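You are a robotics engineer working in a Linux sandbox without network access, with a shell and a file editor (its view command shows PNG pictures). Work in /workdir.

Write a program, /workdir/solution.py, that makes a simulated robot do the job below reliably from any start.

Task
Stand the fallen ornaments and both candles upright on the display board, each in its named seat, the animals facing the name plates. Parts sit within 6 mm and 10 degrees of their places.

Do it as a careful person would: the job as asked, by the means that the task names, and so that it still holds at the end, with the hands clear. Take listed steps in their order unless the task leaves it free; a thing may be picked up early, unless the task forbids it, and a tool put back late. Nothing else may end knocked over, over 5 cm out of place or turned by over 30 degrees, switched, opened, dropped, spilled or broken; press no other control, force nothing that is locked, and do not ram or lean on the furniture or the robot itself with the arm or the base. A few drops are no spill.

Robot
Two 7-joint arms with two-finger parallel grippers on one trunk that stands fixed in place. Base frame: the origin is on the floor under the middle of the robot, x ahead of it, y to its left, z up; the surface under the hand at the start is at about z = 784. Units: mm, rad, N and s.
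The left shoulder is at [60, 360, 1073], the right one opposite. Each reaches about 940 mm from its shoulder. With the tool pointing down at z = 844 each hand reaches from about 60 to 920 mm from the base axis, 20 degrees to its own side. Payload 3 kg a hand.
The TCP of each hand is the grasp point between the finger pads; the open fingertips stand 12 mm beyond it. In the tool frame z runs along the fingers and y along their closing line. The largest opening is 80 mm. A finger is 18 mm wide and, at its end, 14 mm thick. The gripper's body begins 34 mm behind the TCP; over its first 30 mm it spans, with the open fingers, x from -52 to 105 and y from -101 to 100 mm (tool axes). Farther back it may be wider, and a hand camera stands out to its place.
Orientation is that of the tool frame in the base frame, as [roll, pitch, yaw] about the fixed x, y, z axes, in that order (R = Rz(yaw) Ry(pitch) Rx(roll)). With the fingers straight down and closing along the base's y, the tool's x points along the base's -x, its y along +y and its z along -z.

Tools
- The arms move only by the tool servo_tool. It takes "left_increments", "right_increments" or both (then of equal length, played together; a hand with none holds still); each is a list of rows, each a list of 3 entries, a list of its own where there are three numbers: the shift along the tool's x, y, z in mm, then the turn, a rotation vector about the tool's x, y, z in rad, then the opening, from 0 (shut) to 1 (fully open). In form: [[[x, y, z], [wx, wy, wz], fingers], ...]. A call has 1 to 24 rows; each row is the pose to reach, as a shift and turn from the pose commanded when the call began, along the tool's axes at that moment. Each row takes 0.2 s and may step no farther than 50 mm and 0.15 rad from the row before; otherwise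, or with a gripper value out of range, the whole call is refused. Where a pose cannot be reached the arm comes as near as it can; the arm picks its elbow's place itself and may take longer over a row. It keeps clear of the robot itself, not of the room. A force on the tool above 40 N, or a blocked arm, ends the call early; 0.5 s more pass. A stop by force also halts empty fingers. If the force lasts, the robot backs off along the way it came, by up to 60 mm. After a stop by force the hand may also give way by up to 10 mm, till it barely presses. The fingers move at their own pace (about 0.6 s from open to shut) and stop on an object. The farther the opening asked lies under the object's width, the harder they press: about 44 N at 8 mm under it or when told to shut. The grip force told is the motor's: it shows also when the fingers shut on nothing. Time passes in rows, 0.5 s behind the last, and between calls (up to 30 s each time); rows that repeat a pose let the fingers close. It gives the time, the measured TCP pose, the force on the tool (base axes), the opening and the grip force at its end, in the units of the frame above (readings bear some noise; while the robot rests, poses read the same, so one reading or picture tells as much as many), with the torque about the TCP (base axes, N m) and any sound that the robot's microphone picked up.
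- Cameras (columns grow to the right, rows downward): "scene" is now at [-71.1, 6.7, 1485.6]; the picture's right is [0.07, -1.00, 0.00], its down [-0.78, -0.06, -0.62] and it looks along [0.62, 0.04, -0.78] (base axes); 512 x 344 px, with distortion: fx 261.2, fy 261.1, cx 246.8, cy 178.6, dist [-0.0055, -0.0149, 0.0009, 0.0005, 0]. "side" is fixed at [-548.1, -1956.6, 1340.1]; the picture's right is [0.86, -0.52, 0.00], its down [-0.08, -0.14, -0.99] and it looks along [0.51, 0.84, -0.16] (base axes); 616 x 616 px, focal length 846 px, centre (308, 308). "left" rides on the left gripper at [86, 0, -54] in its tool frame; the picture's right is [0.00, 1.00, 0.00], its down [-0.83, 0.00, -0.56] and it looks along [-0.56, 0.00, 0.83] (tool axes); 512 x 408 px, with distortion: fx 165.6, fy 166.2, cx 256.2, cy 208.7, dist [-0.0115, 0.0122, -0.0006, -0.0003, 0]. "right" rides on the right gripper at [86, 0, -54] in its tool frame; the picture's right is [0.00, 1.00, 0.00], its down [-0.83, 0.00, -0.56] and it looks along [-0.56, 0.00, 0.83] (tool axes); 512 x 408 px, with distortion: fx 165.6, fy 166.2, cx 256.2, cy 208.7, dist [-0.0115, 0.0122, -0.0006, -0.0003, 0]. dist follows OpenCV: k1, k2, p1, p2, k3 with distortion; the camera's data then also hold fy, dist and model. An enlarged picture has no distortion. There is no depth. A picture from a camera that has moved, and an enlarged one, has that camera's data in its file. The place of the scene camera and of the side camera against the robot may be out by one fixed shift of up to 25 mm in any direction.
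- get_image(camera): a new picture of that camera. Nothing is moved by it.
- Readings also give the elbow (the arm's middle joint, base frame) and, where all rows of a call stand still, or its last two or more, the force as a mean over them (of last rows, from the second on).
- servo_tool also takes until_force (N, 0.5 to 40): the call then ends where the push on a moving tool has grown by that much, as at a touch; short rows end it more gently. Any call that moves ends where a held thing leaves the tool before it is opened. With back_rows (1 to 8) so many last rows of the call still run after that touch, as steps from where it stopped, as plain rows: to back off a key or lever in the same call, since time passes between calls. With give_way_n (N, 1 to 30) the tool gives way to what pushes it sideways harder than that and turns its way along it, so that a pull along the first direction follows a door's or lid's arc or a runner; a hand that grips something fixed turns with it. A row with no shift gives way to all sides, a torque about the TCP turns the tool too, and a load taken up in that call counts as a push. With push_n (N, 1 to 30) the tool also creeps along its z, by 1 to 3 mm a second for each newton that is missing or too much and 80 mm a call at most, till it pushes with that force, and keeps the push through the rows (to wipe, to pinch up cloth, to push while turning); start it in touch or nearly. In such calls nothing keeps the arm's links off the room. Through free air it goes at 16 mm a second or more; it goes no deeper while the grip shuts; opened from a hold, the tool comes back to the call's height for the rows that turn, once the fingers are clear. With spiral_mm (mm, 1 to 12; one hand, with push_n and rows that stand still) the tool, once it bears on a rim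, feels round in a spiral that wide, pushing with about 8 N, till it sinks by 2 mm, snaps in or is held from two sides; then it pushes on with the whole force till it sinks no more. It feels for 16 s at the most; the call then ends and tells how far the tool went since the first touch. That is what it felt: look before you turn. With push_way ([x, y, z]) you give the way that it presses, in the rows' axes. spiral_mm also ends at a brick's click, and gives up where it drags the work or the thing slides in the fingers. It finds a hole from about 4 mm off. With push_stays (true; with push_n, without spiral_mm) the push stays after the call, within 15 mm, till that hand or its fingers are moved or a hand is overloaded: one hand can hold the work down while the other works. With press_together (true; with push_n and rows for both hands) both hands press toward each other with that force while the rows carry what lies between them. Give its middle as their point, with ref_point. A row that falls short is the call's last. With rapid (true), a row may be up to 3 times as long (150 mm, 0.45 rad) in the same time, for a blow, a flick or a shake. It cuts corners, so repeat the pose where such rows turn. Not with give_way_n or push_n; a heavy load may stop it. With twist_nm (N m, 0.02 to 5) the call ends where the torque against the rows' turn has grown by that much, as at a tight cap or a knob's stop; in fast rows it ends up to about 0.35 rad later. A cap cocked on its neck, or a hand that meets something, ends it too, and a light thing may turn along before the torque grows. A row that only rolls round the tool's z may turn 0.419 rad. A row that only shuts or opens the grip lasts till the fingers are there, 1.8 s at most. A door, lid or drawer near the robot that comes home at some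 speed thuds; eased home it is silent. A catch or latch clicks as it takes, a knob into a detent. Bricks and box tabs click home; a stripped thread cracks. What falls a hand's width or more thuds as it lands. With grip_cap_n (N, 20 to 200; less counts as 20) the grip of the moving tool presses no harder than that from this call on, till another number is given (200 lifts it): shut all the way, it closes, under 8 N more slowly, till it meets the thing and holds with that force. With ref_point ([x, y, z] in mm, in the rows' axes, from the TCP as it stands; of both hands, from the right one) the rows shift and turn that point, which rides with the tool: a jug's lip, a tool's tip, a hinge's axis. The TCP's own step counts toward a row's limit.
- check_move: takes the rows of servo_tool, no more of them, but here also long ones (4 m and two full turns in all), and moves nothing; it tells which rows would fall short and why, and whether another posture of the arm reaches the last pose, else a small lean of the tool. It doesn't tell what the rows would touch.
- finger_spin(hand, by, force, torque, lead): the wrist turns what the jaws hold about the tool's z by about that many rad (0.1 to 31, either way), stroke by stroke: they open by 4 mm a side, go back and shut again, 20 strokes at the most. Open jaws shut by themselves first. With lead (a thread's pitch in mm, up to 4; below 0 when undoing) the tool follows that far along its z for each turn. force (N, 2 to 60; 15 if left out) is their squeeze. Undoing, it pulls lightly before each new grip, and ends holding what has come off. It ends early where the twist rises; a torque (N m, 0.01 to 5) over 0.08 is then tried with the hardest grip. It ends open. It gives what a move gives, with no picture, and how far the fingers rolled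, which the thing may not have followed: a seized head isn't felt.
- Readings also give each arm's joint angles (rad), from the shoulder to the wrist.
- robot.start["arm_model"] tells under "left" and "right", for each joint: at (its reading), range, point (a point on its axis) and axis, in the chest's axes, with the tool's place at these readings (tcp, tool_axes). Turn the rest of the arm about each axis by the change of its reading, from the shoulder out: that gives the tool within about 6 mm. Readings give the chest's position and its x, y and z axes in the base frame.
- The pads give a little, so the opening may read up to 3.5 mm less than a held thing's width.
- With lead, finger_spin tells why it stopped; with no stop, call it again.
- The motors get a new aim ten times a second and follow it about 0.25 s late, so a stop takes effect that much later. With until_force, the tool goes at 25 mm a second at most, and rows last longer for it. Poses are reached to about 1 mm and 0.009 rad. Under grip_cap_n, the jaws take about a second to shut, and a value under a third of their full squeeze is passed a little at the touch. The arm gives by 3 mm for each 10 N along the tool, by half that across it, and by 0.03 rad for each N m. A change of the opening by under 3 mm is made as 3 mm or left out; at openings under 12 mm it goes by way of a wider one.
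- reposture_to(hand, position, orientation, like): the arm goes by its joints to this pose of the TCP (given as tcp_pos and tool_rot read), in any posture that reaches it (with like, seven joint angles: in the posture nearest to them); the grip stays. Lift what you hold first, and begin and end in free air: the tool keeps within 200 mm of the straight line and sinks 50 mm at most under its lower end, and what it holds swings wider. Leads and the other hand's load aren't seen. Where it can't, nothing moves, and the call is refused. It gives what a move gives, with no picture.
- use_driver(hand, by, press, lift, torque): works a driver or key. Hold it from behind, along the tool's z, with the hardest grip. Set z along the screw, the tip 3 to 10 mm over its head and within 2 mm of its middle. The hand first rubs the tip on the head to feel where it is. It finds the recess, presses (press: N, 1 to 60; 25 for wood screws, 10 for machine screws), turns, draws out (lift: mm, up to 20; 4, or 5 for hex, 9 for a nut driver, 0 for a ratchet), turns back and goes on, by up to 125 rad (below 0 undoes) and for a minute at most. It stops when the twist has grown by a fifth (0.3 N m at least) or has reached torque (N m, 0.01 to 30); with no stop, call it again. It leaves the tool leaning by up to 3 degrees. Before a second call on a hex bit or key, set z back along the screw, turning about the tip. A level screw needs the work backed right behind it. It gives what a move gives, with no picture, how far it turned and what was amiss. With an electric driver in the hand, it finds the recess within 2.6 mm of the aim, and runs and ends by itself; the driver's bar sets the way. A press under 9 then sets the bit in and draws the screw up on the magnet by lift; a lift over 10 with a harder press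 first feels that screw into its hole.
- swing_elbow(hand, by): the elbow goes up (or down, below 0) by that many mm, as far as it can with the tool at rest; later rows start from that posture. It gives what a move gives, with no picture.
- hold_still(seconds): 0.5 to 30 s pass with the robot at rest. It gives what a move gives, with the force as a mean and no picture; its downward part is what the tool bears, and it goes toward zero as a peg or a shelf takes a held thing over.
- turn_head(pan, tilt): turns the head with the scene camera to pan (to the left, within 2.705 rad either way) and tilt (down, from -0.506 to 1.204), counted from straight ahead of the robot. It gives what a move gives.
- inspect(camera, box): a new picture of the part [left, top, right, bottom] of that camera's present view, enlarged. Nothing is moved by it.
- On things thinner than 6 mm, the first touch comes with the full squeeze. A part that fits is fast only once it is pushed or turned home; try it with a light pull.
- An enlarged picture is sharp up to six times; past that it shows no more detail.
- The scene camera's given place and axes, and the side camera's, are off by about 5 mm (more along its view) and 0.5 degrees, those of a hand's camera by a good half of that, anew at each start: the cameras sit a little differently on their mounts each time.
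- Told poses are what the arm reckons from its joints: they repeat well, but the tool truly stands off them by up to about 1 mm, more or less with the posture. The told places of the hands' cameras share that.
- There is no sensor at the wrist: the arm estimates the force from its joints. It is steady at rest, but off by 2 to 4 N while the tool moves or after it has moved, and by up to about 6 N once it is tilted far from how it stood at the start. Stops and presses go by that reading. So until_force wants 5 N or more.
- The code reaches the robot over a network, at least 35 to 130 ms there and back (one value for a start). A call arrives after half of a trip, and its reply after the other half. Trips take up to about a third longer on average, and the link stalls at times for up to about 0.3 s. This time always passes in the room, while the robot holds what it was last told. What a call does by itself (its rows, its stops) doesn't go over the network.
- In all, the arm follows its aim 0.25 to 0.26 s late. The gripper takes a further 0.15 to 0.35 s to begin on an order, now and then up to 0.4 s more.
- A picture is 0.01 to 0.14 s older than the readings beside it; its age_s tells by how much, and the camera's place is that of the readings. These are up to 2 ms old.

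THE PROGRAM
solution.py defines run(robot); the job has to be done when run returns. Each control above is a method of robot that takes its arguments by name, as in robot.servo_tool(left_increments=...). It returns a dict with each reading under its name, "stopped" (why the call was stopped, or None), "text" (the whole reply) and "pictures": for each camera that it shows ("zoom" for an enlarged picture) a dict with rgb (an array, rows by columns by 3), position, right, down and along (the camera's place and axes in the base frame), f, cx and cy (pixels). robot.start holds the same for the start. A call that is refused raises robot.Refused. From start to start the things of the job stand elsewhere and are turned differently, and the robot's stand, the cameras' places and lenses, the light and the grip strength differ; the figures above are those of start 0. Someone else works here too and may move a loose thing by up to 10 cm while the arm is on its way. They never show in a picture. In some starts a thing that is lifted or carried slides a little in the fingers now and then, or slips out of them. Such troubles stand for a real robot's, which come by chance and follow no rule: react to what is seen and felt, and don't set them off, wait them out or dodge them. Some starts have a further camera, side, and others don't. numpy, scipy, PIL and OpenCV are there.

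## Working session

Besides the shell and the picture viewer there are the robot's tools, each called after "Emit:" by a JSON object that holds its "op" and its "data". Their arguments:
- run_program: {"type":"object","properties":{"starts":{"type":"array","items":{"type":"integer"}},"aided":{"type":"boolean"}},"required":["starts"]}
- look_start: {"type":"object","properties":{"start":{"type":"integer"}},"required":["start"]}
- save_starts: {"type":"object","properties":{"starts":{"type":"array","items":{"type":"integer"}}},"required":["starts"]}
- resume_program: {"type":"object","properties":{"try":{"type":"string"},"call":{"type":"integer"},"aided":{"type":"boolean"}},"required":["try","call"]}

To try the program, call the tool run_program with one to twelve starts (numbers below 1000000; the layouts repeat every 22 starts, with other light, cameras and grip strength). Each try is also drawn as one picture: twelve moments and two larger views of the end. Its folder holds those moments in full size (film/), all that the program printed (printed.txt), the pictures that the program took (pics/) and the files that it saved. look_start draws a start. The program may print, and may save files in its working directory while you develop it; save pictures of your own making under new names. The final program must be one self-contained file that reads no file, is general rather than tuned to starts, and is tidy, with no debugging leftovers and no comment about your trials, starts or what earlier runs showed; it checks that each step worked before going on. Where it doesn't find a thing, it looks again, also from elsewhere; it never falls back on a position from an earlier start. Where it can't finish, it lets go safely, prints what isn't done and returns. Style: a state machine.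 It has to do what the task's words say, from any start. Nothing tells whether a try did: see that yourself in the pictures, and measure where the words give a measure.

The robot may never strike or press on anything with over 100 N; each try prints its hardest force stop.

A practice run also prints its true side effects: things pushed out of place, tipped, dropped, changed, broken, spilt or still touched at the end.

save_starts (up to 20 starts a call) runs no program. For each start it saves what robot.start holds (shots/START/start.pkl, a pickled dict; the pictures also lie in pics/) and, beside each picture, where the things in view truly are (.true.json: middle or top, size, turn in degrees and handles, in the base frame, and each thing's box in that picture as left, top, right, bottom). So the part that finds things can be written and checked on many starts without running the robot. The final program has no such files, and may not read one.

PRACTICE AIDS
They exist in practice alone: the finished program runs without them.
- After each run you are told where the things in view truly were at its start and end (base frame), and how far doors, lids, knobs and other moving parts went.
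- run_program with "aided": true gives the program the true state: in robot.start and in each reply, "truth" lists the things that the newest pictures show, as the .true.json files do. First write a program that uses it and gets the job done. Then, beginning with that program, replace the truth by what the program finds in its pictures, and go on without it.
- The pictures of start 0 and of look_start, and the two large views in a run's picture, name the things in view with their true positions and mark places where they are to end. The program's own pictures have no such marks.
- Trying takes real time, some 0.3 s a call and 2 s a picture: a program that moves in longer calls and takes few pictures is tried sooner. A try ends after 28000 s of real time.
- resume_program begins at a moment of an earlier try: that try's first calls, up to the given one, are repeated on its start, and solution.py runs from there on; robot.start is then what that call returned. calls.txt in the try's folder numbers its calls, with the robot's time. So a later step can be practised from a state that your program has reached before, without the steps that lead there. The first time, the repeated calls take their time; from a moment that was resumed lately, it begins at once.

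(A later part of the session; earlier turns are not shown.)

```bash
cd /workdir; n=$(grep -n "TROUBLE the pot slipped" runs/031_start21/log.txt | cut -d: -f1); echo $n; wc -l runs/031_start21/log.txt; tools/lg 031_start21 $((n-16)) $((n+95)) 210
```

```text
318
712 runs/031_start21/log.txt
survey tiger call 623 view 182 t 974 real 1353
 panda SEAT; rhino SEAT; lion SEAT; spray SEAT; candle SEAT; candle SEAT; tiger SEAT; pot [ 646. -206. 816.]
choose call 629 view 183 t 986 real 1365
 locate pot [184, 183] [0.85 0.63] moved [0.97 1.86] err[-103.7 68.1 -61.1] tilt 85/84 yaw -5/-104.0
 plan pot left pass cost 9.6 [ 666. -211. 837. 179. 35. 166.] at [-19. 0. 64.] lean 120 w 72
pick pot call 633 view 185 t 992 real 1379
 locate pot [185, 184, 183] [0.85 0.84 0.67] moved [0.16 1.04] err[-103.6 68. -61. ] tilt 84/84 yaw -11/-104.0
 grip off [ 0. 0.6 0. 0.2 -0.2 0.1] force [-0.9, 0.6, 0.2]
 grip 70.6 72.2 41.0 [-0.7, 0.4, 0.4]
lift pot call 642 view 186 t 1012 real 1395
route pot call 644 view 186 t 1017 real 1402
 plan pot left pass_on cost 4.8 [385. 18. 971. 0. 80. -90.] at [19. -0. 64.] lean 80 w 71
pass_on pot call 644 view 186 t 1017 real 1403
 stop 646 reposture_to left stopped (left hand): the held thing left the tool; the commanded pose [ 588.7 -98.1 1019.4] [ 0.2 0.5 -0.4]
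 SOUND 646 ['heard: thud']
 HOPFAIL left [ 0.95 0.47 -0.22 1.64 -0.09 0.88 0.29] [ 0.72 0.61 -0.19 1.19 0.54 1.68 -0.31] [ 0.84 0.46 -0.16 1.6 0.14 0.99 0.07] 60.0 56.0 52.0 other [-0.2 -1.01 -0.03 2.85 -0.03 1.29 -0.21]
 TROUBLE the pot slipped out of the left hand
recover pot call 647 view 186 t 1022 real 1411
survey pot call 648 view 186 t 1024 real 1412
 panda SEAT; rhino SEAT; lion SEAT; spray SEAT; candle SEAT; candle SEAT; tiger [ 456. -186. 815.]; pot [ 608. -104. 818.]
choose call 654 view 190 t 1028 real 1428
 locate tiger [191, 190] [0.86 0.67] moved [3.39 1.33] err[-0.4 2.1 -1.1] tilt 84/84 yaw 107/107.0
 locate pot [193, 192] [0.5 0.32] moved [5.02 1.72] err[-89.2 71.2 -65.4] tilt 84/88 yaw -33/-108.0
 plan tiger right lay cost 17.2 [ 461. -183. 817. 176. -2. -73.] at [ 7. -0. 37.] lean 80 w 28
pick tiger call 661 view 194 t 1043 real 1447
 locate tiger [194, 191, 190] [0.87 0.85 0.7 ] moved [0.5 0.09] err[-0.6 2.1 -0.7] tilt 84/84 yaw 107/107.0
 grip off [ 0.2 -0.4 0.2 0. 0. 0.4] force [-0.1, 0.0, 1.9]
 grip 30.4 28.0 41.0 [-0.2, -0.4, 2.0]
lift tiger call 667 view 195 t 1055 real 1459
route tiger call 668 view 195 t 1057 real 1462
 plan tiger right place cost 2.9 [374. -89. 803. 172. -0. -30.] None
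place tiger call 668 view 195 t 1057 real 1463
 watch (np.float64(6.7), array([158., 269., 95.])) 0.3s
 board [196, 197, 198] [-11.89 0.11 -0. -0. -0. -4.05] 0.92
 board [196, 197, 198] [ 0.1 0.15 -0. -0. -0. -0.05] 0.93
 board [196, 197, 198] [ 1.55 0.91 -0. -0. -0. 0.46] 0.93
 board [196, 197, 198] [-0. 0.03 -0. -0. -0. -0.01] 0.93
 load tiger [199, 200] [0.74 0.76] moved [ 0.7 0.1 0.5 -0.4 -0.6 -0.5] err[-1. 0.1 -0.2] tilt 88/88 yaw 150/150.0 w 30.4 0.5s
 load tiger [201, 202] [0.72 0.76] moved [ 0. -0.2 -0.2 0.4 0.1 -0. ] err[-1.5 0.7 -0.6] tilt 88/88 yaw 150/150.0 w 30.4 0.5s
 lower -2.9 [ 0.2 -0.6 2.8 0.1 -0.2 -0.4] [-0.4, 0.3, 4.8]
 load tiger [203, 204] [0.7 0.75] moved [-0.3 0.1 0.3 -0.2 0.4 0.2] err[-1.5 0.5 -0.9] tilt 88/88 yaw 150/150.0 w 30.4 0.7s
verify tiger call 693 view 207 t 1086 real 1509
 locate tiger [205, 206] [0.87 0.48] moved [4.55 0.79] err[-2.5 -3.6 -2.7] tilt 88/87 yaw 151/150.0
survey tiger call 693 view 207 t 1086 real 1510
 panda SEAT; rhino SEAT; lion SEAT; spray SEAT; candle SEAT; candle SEAT; tiger [368. -99. 798.]; pot [ 604. -106. 821.]
choose call 698 view 208 t 1095 real 1519
 locate tiger [209, 208] [0.87 0.81] moved [5.77 1.08] err[-1.3 1.4 -0.1] tilt 87/87 yaw 150/150.0
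 locate pot [211, 210] [0.65 0. ] moved [28.97 9.3 ] err[-98.5 69.3 -38. ] tilt 91/88 yaw 85/-108.0
 plan tiger right lay cost 17.1 [ 374. -88. 801. -177. -1. -30.] at [ 7. -0. 37.] lean 90 w 28
pick tiger call 705 view 212 t 1105 real 1536
 locate tiger [212, 209, 208] [0.89 0.86 0.79] moved [0.25 0.14] err[-1.4 1.4 -0.3] tilt 87/87 yaw 150/150.0
 grip off [-0.1 0.1 -0.1 -0.4 -0.1 -0.1] force [2.6, -0.8, 2.8]
 grip 31.2 28.0 41.0 [1.5, -2.4, 1.6]
lift tiger call 711 view 213 t 1119 real 1549
route tiger call 712 view 213 t 1121 real 1552
 plan tiger right place cost 1.6 [ 373. -89. 800. -178. -0. -30.] None
place tiger call 712 view 213 t 1121 real 1552
 watch (np.float64(3.9), array([159., 269., 94.])) 0.5s
 board [214, 215, 216] [-7.94 -0.05 -0. -0. 0. -2.05] 0.93
 board [214, 215, 216] [ 0.02 -0.05 -0. -0. 0. -0.05] 0.93
 board [214, 215, 216] [ 1.93 0.82 -0. -0. 0. 0.5 ] 0.93
 board [214, 215, 216] [-0.04 -0. -0. -0. 0. -0. ] 0.93
 load tiger [217, 218] [0.74 0.78] moved [ 0.5 0.2 0.2 -0.3 -0.5 -0.1] err[-1.3 0.9 -0.9] tilt 88/88 yaw 150/150.0 w 31.2 0.7s
 load tiger [219, 220] [0.73 0.76] moved [ 0.3 -0.3 -0. 0. 0.1 0. ] err[-1.4 0.9 -0.4] tilt 88/88 yaw 150/150.0 w 31.2 0.5s
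 lower 0.2 [ 0.4 -0.1 -0.2 0. -0.1 0.1] [0.1, -1.0, 0.8]
 load tiger [221, 222] [0.71 0.78] moved [ 0.1 0. -0. 0.1 0.6 -0. ] err[-1.1 0.3 -0.6] tilt 88/88 yaw 150/150.0 w 31.2 0.5s
verify tiger call 736 view 225 t 1150 real 1595
 locate tiger [223, 224] [0.87 0.48] moved [5.28 0.52] err[-2.9 -3.3 -2.4] tilt 87/87 yaw 150/150.0
survey tiger call 736 view 225 t 1150 real 1596
 panda SEAT; rhino SEAT; lion SEAT; spray SEAT; candle SEAT; candle SEAT; tiger [367. -99. 799.]; pot [ 594. -108. 848.]
choose call 741 view 226 t 1159 real 1605
 locate tiger [227, 226] [0.87 0.79] moved [6.01 0.98] err[-1.1 1.9 -0.2] tilt 87/87 yaw 150/150.0
 locate pot [229, 228] [0.64 0. ] moved [3.45 4.64] err[-95.3 70.3 -38.8] tilt 89/88 yaw 7/-108.0
 plan tiger right lay cost 17.1 [ 374. -88. 801. -177. -1. -30.] at [ 7. -0. 37.] lean 90 w 28
pick tiger call 748 view 230 t 1168 real 1620
 locate tiger [230, 227, 226] [0.89 0.86 0.8 ] moved [0.14 0.27] err[-1.2 1.9 -0.2] tilt 87/87 yaw 150/150.0
 grip off [ 0.3 0.5 -0. -0.2 -0.3 0.2] force [-0.5, -0.4, 1.0]
 grip 31.0 28.0 41.2 [-0.4, -0.3, 1.0]
lift tiger call 753 view 231 t 1181 real 1630
route tiger call 754 view 231 t 1182 real 1632
 plan tiger right place cost 1.6 [ 374. -89. 800. -178. -0. -30.] None
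place tiger call 754 view 231 t 1182 real 1632
 watch (np.float64(3.9), array([158., 269., 94.])) 0.4s
 load tiger [232, 233] [0.73 0.78] moved [ 0.2 -0.1 0.4 -0.1 -0.4 -0.3] err[-1.2 0.5 -0.3] tilt 88/88 yaw 151/151.0 w 31.0 0.8s
 load tiger [234, 235] [0.73 0.76] moved [ 0.1 0.2 -0.2 -0. -0. -0. ] err[-1.2 0.3 -0.7] tilt 88/88 yaw 150/150.0 w 31.0 0.7s
 lower 0.6 [ 0. 0.1 -0.6 0. -0. -0.1] [0.1, -0.1, 1.1]
 load tiger [236, 237] [0.72 0.77] moved [-0. -0.3 0. 0.3 0.6 0.1] err[-0.4 0.6 -0.4] tilt 88/88 yaw 150/150.0 w 31.0 0.6s
verify tiger call 776 view 240 t 1205 real 1663
 locate tiger [238, 239] [0.87 0.47] moved [5.1 0.51] err[-2.2 -3.9 -2.2] tilt 87/87 yaw 150/150.0
survey tiger call 776 view 240 t 1205 real 1664
 panda SEAT; rhino SEAT; lion SEAT; spray SEAT; candle SEAT; candle SEAT; tiger [367. -99. 799.]; pot [ 598. -107. 847.]
choose call 782 view 241 t 1215 real 1674
 locate tiger [242, 241] [0.86 0.81] moved [5.64 0.9 ] err[-0.5 1.1 -0.2] tilt 87/87 yaw 149/150.0
 locate pot [244, 243] [0.62 0. ] moved [2.23 4.4 ] err[-97. 69. -39.4] tilt 92/88 yaw -144/-108.0
 plan tiger right lay cost 17.1 [ 374. -88. 801. -177. -1. -31.] at [ 7. -0. 37.] lean 90 w 28
pick tiger call 788 view 245 t 1224 real 1688
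 locate tiger [245, 242, 241] [0.89 0.86 0.79] moved [0.36 0.18] err[-0.8 1.1 -0.3] tilt 87/87 yaw 149/150.0
 grip off [ 0.1 0.1 -0.4 0.2 -0.1 -0. ] force [0.1, -0.5, 3.2]
 grip 31.0 28.0 40.7 [0.2, -0.2, 3.2]
lift tiger call 793 view 246 t 1237 real 1698
route tiger call 794 view 246 t 1239 real 1700
 plan tiger right place cost 1.5 [ 374. -89. 800. -178. -0. -30.] None
place tiger call 794 view 246 t 1239 real 1701
 watch (np.float64(3.9), array([158., 269., 94.])) 0.5s
 board [247, 248, 249] [-7.93 -0.04 -0. -0. -0. -2.05] 0.92
 board [247, 248, 249] [ 0.03 -0.04 -0. -0. -0. -0.05] 0.92
```

View /workdir/runs/031_start21/film.png

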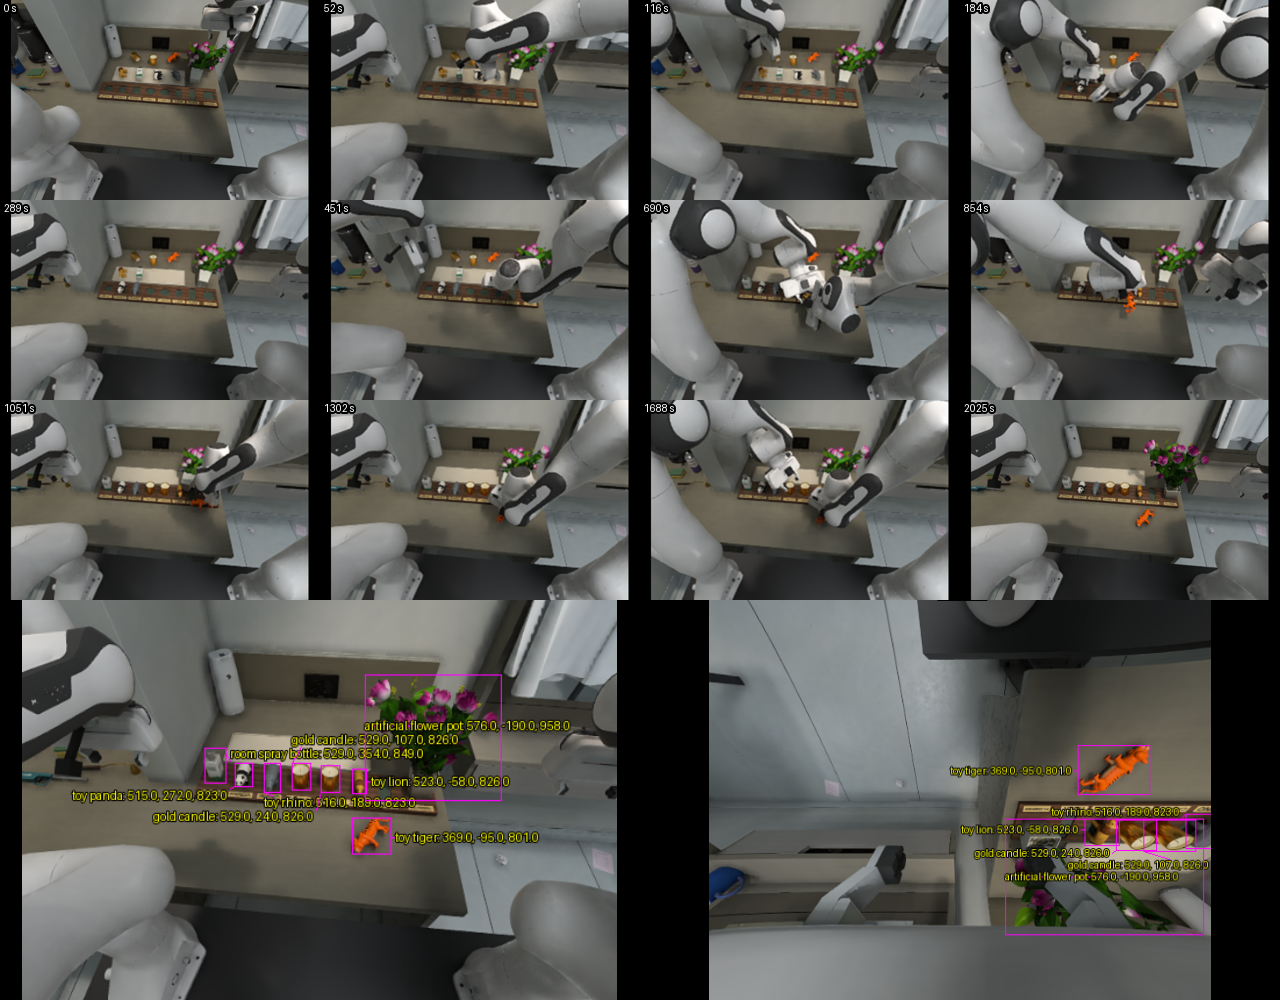

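```bash
cd /workdir && grep -n "locate pot\|plan pot\|TROUBLE\|stop .*40\|SOUND\| pot \[" runs/031_start21/log.txt | sed -n '/TROUBLE the pot slipped/,$p' | sed 's/panda SEAT.*candle SEAT;//' | tr -s ' ' | cut -c1-170 | tail -42; tools/run.sh dev/view.py 031_start21 189:pot 192:pot 193:pot 210:pot 211:pot 228:pot 229:pot 244:pot && echo ok
```

```text
482: locate pot [298, 297] [0.61 0. ] moved [3.65 3.97] err[-94.6 67.7 -34. ] tilt 85/88 yaw 10/-108.0
506: tiger [367. -99. 799.]; pot [ 608. -104. 818.]
509: locate pot [318, 317] [0.44 0. ] moved [6.22 4.11] err[-88.8 70.7 -63.4] tilt 87/88 yaw -37/-108.0
533: tiger [367. -99. 799.]; pot [ 604. -106. 823.]
536: locate pot [336, 335] [0.56 0. ] moved [17.45 11.81] err[-93.4 71.4 -46.6] tilt 98/88 yaw 165/-108.0
556: tiger [367. -99. 799.]; pot [ 600. -106. 839.]
559: locate pot [351, 350] [0.56 0. ] moved [19.46 15.59] err[-88.8 79.9 -29.7] tilt 105/88 yaw 118/-108.0
583: tiger [364. -98. 799.]; pot [604. -97. 856.]
586: locate pot [369, 368] [0.62 0. ] moved [0.96 2.95] err[-88.5 80. -28.8] tilt 102/88 yaw 117/-108.0
610: tiger [367. -99. 799.]; pot [604. -97. 857.]
613: locate pot [387, 386] [0.58 0. ] moved [0.27 0.54] err[-88.4 79.8 -28.7] tilt 102/88 yaw 117/-108.0
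633: tiger [366. -99. 799.]; pot [605. -97. 857.]
635: locate pot [400, 399] [0.7 0.33] moved [10.88 26.96] err[-94.2 70.7 -28.2] tilt 127/88 yaw 156/-108.0
636: plan pot left pass cost 9.5 [ 628. -116. 859. 175. -7. 163.] at [-19. 0. 64.] lean 120 w 72
638: locate pot [401, 400, 399] [0.69 0.68 0.36] moved [4.51 7.62] err[-95.4 73.2 -31.7] tilt 121/88 yaw 146/-108.0
641: TROUBLE the left hand met something on its way to the pot
644: tiger [366. -99. 799.]; pot [ 598. -104. 854.]
646: TROUBLE the pot is not where it was
649: tiger [366. -99. 799.]; pot [ 608. -104. 818.]
651: locate pot [412, 411] [0.45 0.15] moved [21.12 12.59] err[-79.5 91.2 -77.2] tilt 81/88 yaw -78/-108.0
652: plan pot left pass cost 14.8 [ 616. -82. 831. -168. 19. 157.] at [-22. 0. 43.] lean 100 w 66
654: locate pot [413, 412, 411] [0.54 0.46 0.16] moved [0.98 1.1 ] err[-80.3 91.7 -76.8] tilt 82/88 yaw -81/-108.0
657: TROUBLE the left hand met something on its way to the pot
660: tiger [366. -99. 799.]; pot [ 610. -107. 818.]
662: locate pot [418, 417] [0.45 0.17] moved [20.32 13.51] err[-78.2 89.3 -76.4] tilt 79/88 yaw -71/-108.0
663: plan pot left pass cost 18.0 [ 610. -82. 830. -169. 11. 153.] at [-22. 0. 34.] lean 90 w 63
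665: locate pot [419, 418, 417] [0.56 0.23 0.2 ] moved [ 7.33 17.45] err[-77.1 90.7 -69.3] tilt 96/88 yaw -143/-108.0
667: locate pot [420, 419, 418, 417] [0.55 0.44 0.26 0.47] moved [3.63 4.51] err[-78.4 92. -66.1] tilt 100/88 yaw -158/-108.0
671: TROUBLE the right hand met something on its way to the pot
674: tiger [366. -99. 799.]; pot [ 618. -113. 818.]
676: locate pot [425, 424] [0.45 0.23] moved [14.8 12.56] err[-80.6 85.7 -71.7] tilt 78/87 yaw -61/-108.0
677: plan pot left pass cost 15.0 [ 615. -92. 834. -172. 12. 152.] at [-22. 0. 34.] lean 90 w 63
679: locate pot [426, 425, 424] [0.56 0.29 0.5 ] moved [24.34 23.57] err[-97.2 87.9 -54.1] tilt 96/87 yaw -138/-108.0
681: locate pot [427, 426, 425, 424] [0.87 0.91 0.76 0.79] moved [12.73 26.46] err[-101.9 76.1 -53.8] tilt 87/87 yaw -51/-108.0
683: locate pot [428, 427, 426, 425, 424] [0.9 0.87 0.91 0.77 0.79] moved [0.24 0.11] err[-102. 76.2 -53.7] tilt 87/87 yaw -50/-108.0
688: plan pot right pass_on cost 6.4 [385. -20. 965. -0. 85. 90.] at [19. -0. 64.] lean 80 w 71
690: load pot [429, 430] [0.4 0.63] moved [-2.5 -0.5 0.6 -0.8 4.2 0.4] err[ -40.5 11.4 -129.5] tilt 19/16 yaw 91/1.0 w 68.1 3.6s
694: plan pot left place cost 4.4 [ 511. -230. 858. -180. -80. -0.] None
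698: load pot [432, 433] [0.63 0.69] moved [ 2.7 0.8 -0.1 0.4 -7.6 0.3] err[ -65.1 -41.2 -113.5] tilt 8/9 yaw -180/90.0 w 69.5 2.6s
699: load pot [434, 435] [0.76 0.68] moved [-0.6 -0.6 0.1 -0.1 -0.1 -0.5] err[ -49.2 -41.5 -121.9] tilt 1/1 yaw 180/90.0 w 69.5 0.2s
703: load pot [436, 437] [0.67 0.62] moved [-1.8 -0.8 0.6 0.2 0.3 0.1] err[ -48.3 -39.4 -123.9] tilt 0/1 yaw -180/90.0 w 69.5 2.9s
706: locate pot [438, 439] [0.9 0.28] moved [3.54 2.16] err[ -46.7 -42.9 -123.7] tilt 0/0 yaw -178/90.0
ok
```

View /workdir/viz/m.png

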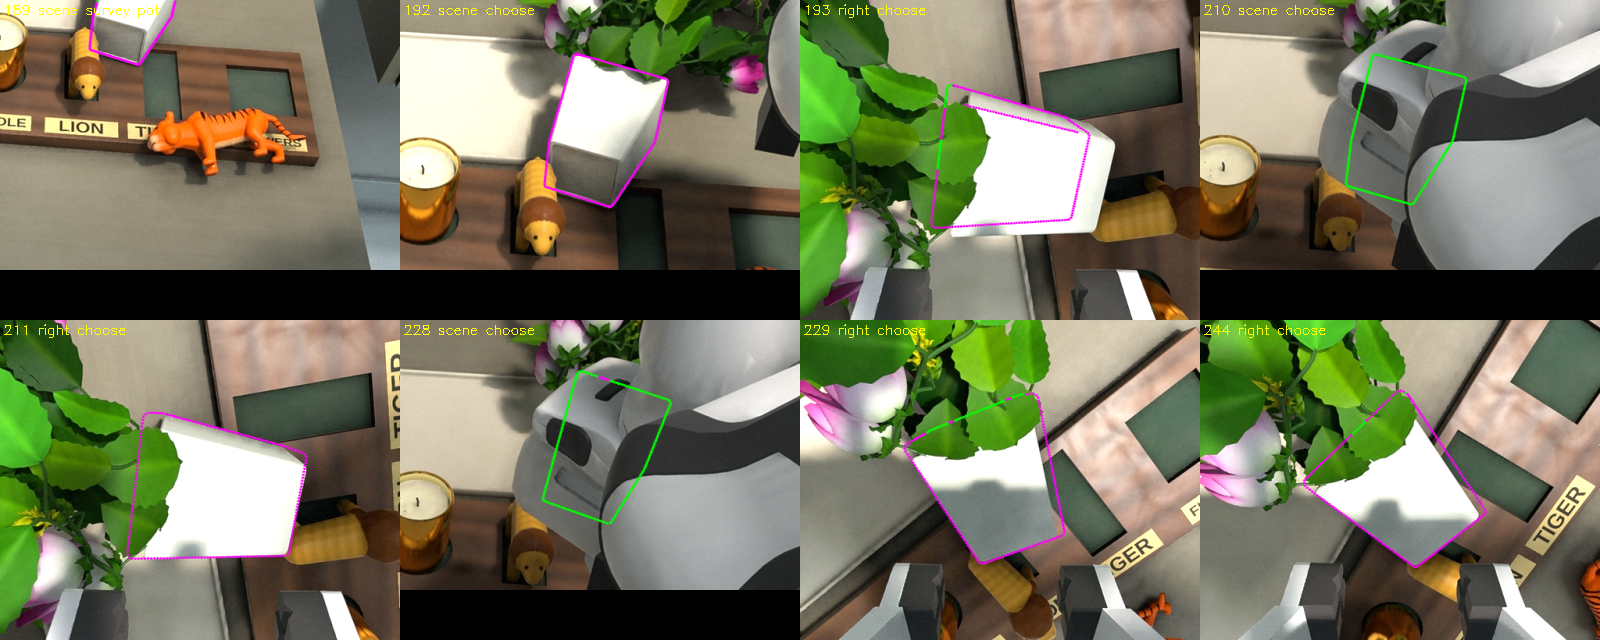

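```bash
cd /workdir && wc -l src/*.py && cat src/90_job.py
```

```text
   175 src/10_geometry.py
   164 src/30_arm.py
   283 src/35_shapes.py
    44 src/36_room.py
   253 src/40_hand.py
   152 src/50_camera.py
    94 src/52_board.py
   241 src/54_finder.py
    82 src/60_cell.py
    93 src/62_reach.py
   108 src/64_survey.py
   172 src/66_search.py
   276 src/70_plans.py
   162 src/80_skills.py
   166 src/90_job.py
  2465 total


# --------------------------------------------------------- the state machine

MOST_TROUBLES, MOST_PICKS, MOST_SHIFTS, MOST_REPLANS = 60, 14, 3, 4
LAY_AFTER, ABANDON_AFTER = 4, 8       # troubles with one load
WAYS_TO_SEAT, LAY, SHIFT = ("seat", "stand", "pass"), ("lay",), ("shift",)
POT_ROOM = 40.0


class Job:
    """Each state is a method that does one step, checks it and returns the next state."""

    def __init__(self, robot):
        self.cell = Cell(robot)
        self.aligned = False
        self.thing = self.purposes = self.views = self.reach = None
        self.replans = self.troubles = self.load_troubles = 0

    @property
    def holder(self):
        return next((hand for hand in self.cell.hands.values() if hand.load), None)

    def run(self):
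        state = self.align
        while state:
            try:
                state = state()
            except Trouble as trouble:
                print(f"{state.__name__}: {trouble}")
                self.troubles += 1
                self.load_troubles += 1
                if self.thing:
                    self.thing.setbacks += 1
                state = self.recover if self.troubles < MOST_TROUBLES else self.finish

    def align(self):
        align_cameras(self.cell)
        self.aligned = True
        return self.survey

    def survey(self):
        self.thing = None
        survey(self.cell)
        return self.choose

    def agenda(self):
        """What to try next, the best first: things, each with the purposes to pick it up for."""
        waiting = [thing for thing in sorted(self.cell.placed(), key=lambda thing: thing.setbacks // 4)
                   if not thing.seat and thing.setbacks < MOST_SETBACKS and thing.picks < MOST_PICKS]
        small, pots = ([thing for thing in waiting if thing.shape.leafy == leafy] for leafy in (False, True))
        in_the_way = [pot for pot in pots if not pot.shifts
                      and any(ball_gaps(thing.balls[None], pot.balls)[0] < POT_ROOM for thing in small)]
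        rounds = ((in_the_way, SHIFT), (small, WAYS_TO_SEAT), (pots if small else [], SHIFT), (small, LAY), (small, SHIFT),
                  (pots, WAYS_TO_SEAT), (pots, LAY))
        return [(thing, purposes) for things, purposes in rounds for thing in things
                if purposes != SHIFT or thing.shifts < MOST_SHIFTS]

    def choose(self):
        looks = {}
        for self.thing, self.purposes in self.agenda():
            self.views = looks[self.thing] = looks.get(self.thing) or examine(self.cell, self.thing)
            if check_seat(self.cell, self.thing, self.views):
                return self.survey
            self.reach, self.replans = plan_pick(self.cell, self.thing, self.purposes), 0
            if self.reach:
                return self.pick
        lost = [thing for thing in self.cell.things if thing.pose is None and thing.setbacks < MOST_SETBACKS]
        return self.survey if lost else self.finish

    def count_replan(self):
        self.replans += 1
        if self.replans > MOST_REPLANS:
            self.replans = 0
            raise Trouble(f"no plan for the {self.thing.name} holds")

    def pick(self):
        if not pick_up(self.thing, self.reach, self.views):
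            self.count_replan()
            self.reach = plan_pick(self.cell, self.thing, self.purposes)
            return self.pick if self.reach else self.choose
        self.purposes, self.load_troubles = (self.reach.purpose,), 0
        return self.shift if self.reach.purpose == "shift" else self.lift

    def shift(self):
        self.thing.shifts += 1
        shift_aside(self.holder)
        return self.recover

    def lift(self):
        self.holder.withdraw()
        return self.route

    def route(self):
        """Plans where the held thing goes next, as it now sits in the fingers."""
        hand, thing = self.holder, self.thing
        suited = [purpose for purpose in ("seat", *self.purposes, *WAYS_TO_SEAT)
                  if purpose != "shift" and np.isfinite(purpose_cost(thing.shape, hand.grasp, purpose))]
        for purpose in dict.fromkeys((*suited, "seat", "lay") if self.load_troubles < LAY_AFTER else LAY):
            self.reach = plan_onward(hand, thing, hand.grasp, purpose, thing.picked_at)
            if self.reach:
                return self.pass_on if purpose == "pass" else self.place
        return self.abandon

    def pass_on(self):
        if hand_over(self.reach):
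            self.purposes = ("stand",)
        else:
            self.count_replan()
        self.holder.other.park()
        return self.route

    def place(self):
        self.views = set_down(self.reach)
        if self.views:
            return self.verify
        self.count_replan()
        self.holder.other.park()
        return self.lift

    def verify(self):
        cell, thing = self.cell, self.thing
        locate(cell, thing, self.views)
        if self.reach.seat:
            if not check_seat(cell, thing, self.views):
                raise Trouble(f"the {thing.name} does not stand in its seat")
            print(f"the {thing.name} stands in its seat")
        return self.survey

    def abandon(self):
        """Lowers the held thing straight down until it bears on something, and lets go."""
        hand = self.holder
        hand.feel(shifted(hand.tool, Z * (TABLE_HEIGHT - 5 - self.thing.shape.lowest(hand.load_pose))))
        self.thing.pose = hand.load_pose
        let_go(hand)
        raise Trouble(f"there was no way on for the {self.thing.name}")

    def recover(self):
        """Frees the hands, and goes on with what one of them holds or else with a new look round."""
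        for hand in self.cell.hands.values():
            if hand.lost_load:
                hand.load = hand.grasp = None
            if not hand.load and hand.fingers == 0:
                hand.open(max(hand.width + 12, 30))
        for hand in sorted(self.cell.hands.values(), key=lambda hand: hand.load is not None) if self.cell.board is not None else ():
            hand.withdraw()
        if not self.holder:
            return self.survey if self.aligned else self.align
        self.holder.other.park()
        return self.lift if self.load_troubles < ABANDON_AFTER else self.abandon

    def finish(self):
        """Lets go, takes the hands clear and tells what is not done."""
        steps = [self.abandon] * bool(self.holder)
        steps += [self.cell.park_hands, *(hand.park for hand in self.cell.hands.values())] * self.aligned
        for step in steps:
            try:
                step()
            except Trouble as trouble:
                print(f"finish: {trouble}")
        undone = [thing.name for thing in self.cell.things if not thing.seat]
        print("Not done: " + ", ".join(undone) if undone else "All things stand in their seats.")


def run(robot):
    Job(robot).run()
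```

```bash
cd /workdir && cat src/66_search.py src/60_cell.py
```

```text
MOST_SETBACKS = 12
SEARCH_ORDER = ("pot", "tiger", "spray", "candle", "lion", "panda", "rhino")


def zoom_on(camera, shape, frame):
    """An enlarged picture of a thing."""
    pot_alone = shape.leafy and camera.hand
    view = camera.look([(*apply(frame, Z * 40), 100) if pot_alone else (*apply(frame, shape.centre), shape.radius + 35)])
    return anchored(camera, view, shape, frame)


def anchored(camera, view, shape, frame):
    """The view set true by the board's edges. A hand's camera keeps that correction until its arm travels on."""
    cell, correction = camera.cell, camera.anchor
    if correction is None and cell.on_board(frame[:3, 3]):
        board, met = calibrate(cell.board, [view], NEARBY_PLAY, FIXED, cell.screens() + [move_balls(frame, shape.balls)])
        correction = cell.board @ inverse(board) if met > 0.6 else None
        camera.anchor = correction if camera.hand else None
    if correction is not None:
        view.told = correction @ view.told
    return view


def overview(cell):
    corners = [(x, y, 30, 150) for x in (-220, 300) for y in (-330, 330)] + [(345, 0, 150, 80)]
    return cell.cameras["scene"].look(move_balls(cell.room, np.array(corners, float)))


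def spot_freshener(cell, view):
    """Finds the air freshener, a tall pale can behind the board that the hands must keep clear of."""
    probes = [((0, 27 * side, z), (0, 49 * side, z), 0.1) for side in (1, -1) for z in range(15, 200, 20)]
    probes += [((-12, y, z), (-out, y, 0), 0.08) for y in (-12, 0, 12) for z, out in ((6, 20), (14, 28))]
    probes += [((26, y, 208), (56, y, 212), 0.17) for y in (-12, 0, 12)]
    inner, outer, weights = (np.array(column, float) for column in zip(*probes))
    places = apply(cell.room, [(x, y, -BOARD_THICKNESS) for x in range(100, 386, 5) for y in range(-330, 351, 5)])
    ahead = unit((places - view.eye) * (1, 1, 0))
    axes = np.stack([ahead, np.cross(Z, ahead), np.broadcast_to(Z, ahead.shape)], 1)
    inner, outer, paleness = places[:, None] + inner @ axes, places[:, None] + outer @ axes, view.tones @ np.float32((1, -2, 3))
    scores = (np.clip(view.sample(paleness, inner) - view.sample(paleness, outer), -0.4, 0.4) * view.inside(outer)) @ weights
    for thing in cell.placed():
        scores[cdist(places, apply(thing.pose, thing.shape.spheres[:, :3])).min(1) < 35] = 0
    best = (scores > scores.max() - 0.08) & (np.linalg.norm(places - places[scores.argmax()], axis=1) < 40)
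    if scores.max() > 0.8:
        cell.freshener = pose(cell.room[:3, :3], places[best].mean(0))


def sightings(cell, thing, view):
    """Places on the table where the picture has the thing's colour and no other thing is known."""
    shape, places = thing.shape, []
    others = np.vstack([NOTHING] + [move_balls(other.pose, other.shape.balls[other.shape.balls[:, 3] < 17])
                                    for other in cell.placed(thing)])
    height = cell.board[2, 3] + (80 if shape.leafy else 5)
    for ray in spots(view, shape):
        place = view.eye + ray * (height - view.eye[2]) / min(ray[2], -0.05)
        if cell.on_table(place + shape.leafy * 60 * unit(cell.room[:3, 3] - place)) and view.sees(place[None], [others])[0]:
            places.append(place)
    return places


def identify(cell, thing, view, place):
    """How the thing would best lie about this place to explain the picture: (agreement, pose)."""
    shape, screens, found = thing.shape, cell.screens(thing), [(0.0, None)]
    place = next((seen for seen in sightings(cell, thing, view) if np.linalg.norm(seen - place) < shape.radius + 10), place)
    for guess in resting_guesses(view, shape, place, cell.ground(place), screens):
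        guess = shifted(guess, Z * (cell.ground(apply(guess, shape.centre)) - cell.ground(place)))
        for reaches in (NEAR_SEARCH, WIDE_SEARCH):
            frame = fit_resting(shape, guess, [view], screens, reaches)
            if all(np.linalg.norm(apply(frame, shape.centre) - other.centre) > 28 for other in cell.placed(thing)):
                found.append((agreement(shape, frame, view, screens), frame))
    return max(found, key=lambda one: one[0])


def search(cell, thing, view):
    """Looks for the thing in a wide picture, and more closely wherever that has its colour."""
    found = [(SURE, None)]
    for place in sightings(cell, thing, view)[:4]:
        close = view.camera.look([(*place, thing.shape.radius + 45)])
        found.append(identify(cell, thing, close, place))
        if found[-1][0] > GOOD:
            break
    thing.pose = max(found, key=lambda one: one[0])[1]


def confirm(cell, thing, view):
    """Checks that the thing is still where it was. If it has been moved, its pose is renewed or dropped."""
    shape, screens = thing.shape, cell.screens(thing)
    for closely in (False, True):
        view = zoom_on(view.camera, shape, thing.pose) if closely else view
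        frame = fit_resting(shape, thing.pose, [view], screens)
        score = agreement(shape, frame, view, screens)
        if score > SURE and not departs(frame, thing.pose, 9, 12, shape.centre):
            return
    in_sight = view.sees(shape.outline(thing.pose, view.eye)[0], [*screens, move_balls(thing.pose, shape.foliage)]).mean()
    if in_sight > 0.45 or (shape.leafy and colour_match(shape, thing.pose, view, screens, 1) < 0.15):
        thing.pose, thing.seat = frame if score > GOOD else None, None


def sweep(cell, missing):
    """Looks for things that the head does not see from above each part of the table."""
    for x, y in itertools.product((-170, 60, 260), (-240, 0, 240)):
        hand = cell.hands["left" if y > 0 else "right"]
        if any(thing.pose is None for thing in missing):
            hand.other.park()
            reach = plan_look(hand, apply(cell.room, [(x, y, 0)]), 330)
            if reach:
                reach.enter()
                view = cell.cameras[hand.name].look([(*apply(cell.room, (x, y, 0)), 220)])
                for thing in missing:
                    if thing.pose is None:
                        search(cell, thing, view)
    for thing in missing:
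        thing.setbacks += 3 * (thing.pose is None)


def survey(cell):
    """Brings the places of all things up to date, with both hands out of the way."""
    cell.park_hands()
    view = overview(cell)
    board_stays(cell, view)
    for thing in cell.placed():
        confirm(cell, thing, view)
    for thing in sorted(cell.things, key=lambda thing: SEARCH_ORDER.index(thing.name)):
        if thing.pose is None:
            search(cell, thing, view)
    spot_freshener(cell, view)
    sweep(cell, [thing for thing in cell.things if thing.pose is None and thing.setbacks < MOST_SETBACKS])


def locate(cell, thing, views):
    """Fits a thing that rests somewhere to the views, the newest first. Older ones count as far as that one bears them out."""
    shape, screens = thing.shape, cell.screens(thing)
    frames = [fit_resting(shape, thing.pose, views[:1], screens, reaches) for reaches in (NEAR_SEARCH, WIDE_SEARCH)]
    frames += [fit_resting(shape, nearest(seat.poses(cell.board), thing.pose), views[:1], screens)
               for seat in cell.free_seats(thing) if difference(seat.poses(cell.board)[0], thing.pose)[0] < 40]
    found = [(agreement(shape, frame, views[0], screens), frame) for frame in frames]
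    if max(score for score, _ in found) < GOOD and not shape.leafy:
        score, frame = identify(cell, thing, views[0], thing.centre)
        found.append((score - 0.1, frame))
    score, frame = max(found, key=lambda one: one[0])
    if score < DOUBTFUL:
        thing.pose = thing.seat = None
        search(cell, thing, views[0].camera.look())
        raise Trouble(f"the {thing.name} is not where it was")
    for count in range(len(views), 1, -1):
        joint = [fit_resting(shape, guess, views[:count], screens, reaches)
                 for guess, reaches in ((thing.pose, NEAR_SEARCH), (frame, NEAR_SEARCH), (frame, WIDE_SEARCH))]
        scores = np.array([[agreement(shape, one, view, screens) for view in views[:count]] for one in joint])
        best = scores.sum(1).argmax()
        if scores[best, 0] > score - 0.06:
            frame = joint[best]
            break
    if any(shows_other_end(shape, frame, view, screens) for view in views):
        upended = fit_resting(shape, frame @ pose(turn(X, 180), Z * shape.height), views, screens)
        frame = max(frame, upended, key=lambda one: mean_agreement(shape, one, views, screens))
    thing.pose = frame


def examine(cell, thing):
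    """Takes a close look at the thing with a hand's camera. Returns the views that it was fitted to."""
    shape = thing.shape
    views = [zoom_on(cell.cameras["scene"], shape, thing.pose)]
    for hand in sorted(cell.hands.values(), key=lambda hand: np.linalg.norm(hand.arm.shoulder - thing.centre)):
        reach = plan_look(hand, shape.landmarks(thing.pose), 200, [views[0].eye], thing)
        if reach:
            hand.other.park()
            reach.enter()
            views.insert(0, zoom_on(cell.cameras[hand.name], shape, thing.pose))
            break
    locate(cell, thing, views)
    return views


# ------------------------------------------------------- what the robot knows

class Thing:
    """One thing of the job. Its pose is None while it is held or has not been found."""

    def __init__(self, name):
        self.name, self.shape = name, SHAPES[name]
        self.pose = self.picked_at = self.seat = None
        self.picks = self.shifts = self.setbacks = 0
        self.failed_grips = []

    @property
    def balls(self):
        return move_balls(self.pose, self.shape.balls)

    @property
    def centre(self):
        return apply(self.pose, self.shape.centre)


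class Cell:
    """The robot with its latest readings, and the places of everything round it."""

    def __init__(self, robot):
        self.robot, self.readings = robot, dict(robot.start)
        self.hands = {name: Hand(self, name) for name in HANDS}
        self.cameras = {name: Camera(self, name) for name in HANDS + ("scene",)}
        self.things = [Thing(name) for name in ORDER]
        self.freshener = None
        self.board = self.room = None

    def call(self, control, **arguments):
        try:
            reply = getattr(self.robot, control)(**arguments)
        except self.robot.Refused as refusal:
            raise Refusal(f"{control} was refused: {refusal}") from None
        self.readings.update(reply)
        return reply

    def park_hands(self):
        """Takes both hands out of the way, first the one that came last."""
        for hand in sorted(self.hands.values(), key=lambda hand: -hand.travelled):
            hand.park()

    def on_board(self, points):
        return (np.abs(apply(inverse(self.board), points)[..., :2]) < BOARD_HALF).all(-1)

    def in_board(self, points):
        return self.on_board(points) & (points[:, 2] < self.board[2, 3] + 1)

    def on_table(self, point):
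        place = apply(inverse(self.room), point)[:2]
        return any((place > low).all() and (place < high).all() for low, high in TABLE_TOP)

    def ground(self, point):
        """About the height of what a thing at this place lies on."""
        return self.board[2, 3] - (2 if self.on_board(point) else BOARD_THICKNESS - 2)

    def placed(self, without=None):
        return [thing for thing in self.things if thing.pose is not None and thing is not without]

    def free_seats(self, thing):
        taken = [other.seat for other in self.things if other is not thing]
        return [seat for seat in SEATS if seat.name == thing.name and seat not in taken]

    def screens(self, without=None):
        """The balls of everything that stands on the table."""
        freshener = [] if self.freshener is None else [move_balls(self.freshener, FRESHENER)]
        return [thing.balls for thing in self.placed(without)] + freshener

    def obstacles(self, hand=None, without=None, parked=False, more=()):
        """The room and the placed things, and for a given hand the other arm, as it stands or parked."""
        boxes = [(self.room, *box) for box in FURNITURE] + [(self.board, *BOARD_BOX), (np.eye(4), *ROBOT_STAND), *more]
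        balls = [one + (0, 0, 0, 2) for one in self.screens(without)]
        if self.freshener is None:
            boxes.append((self.room, *BEHIND_BOARD))
        if hand:
            other_boxes, other_balls = hand.other.solid(hand.other.home if parked else None)
            boxes, balls = boxes + other_boxes, balls + other_balls
        return Obstacles(boxes, balls)
```

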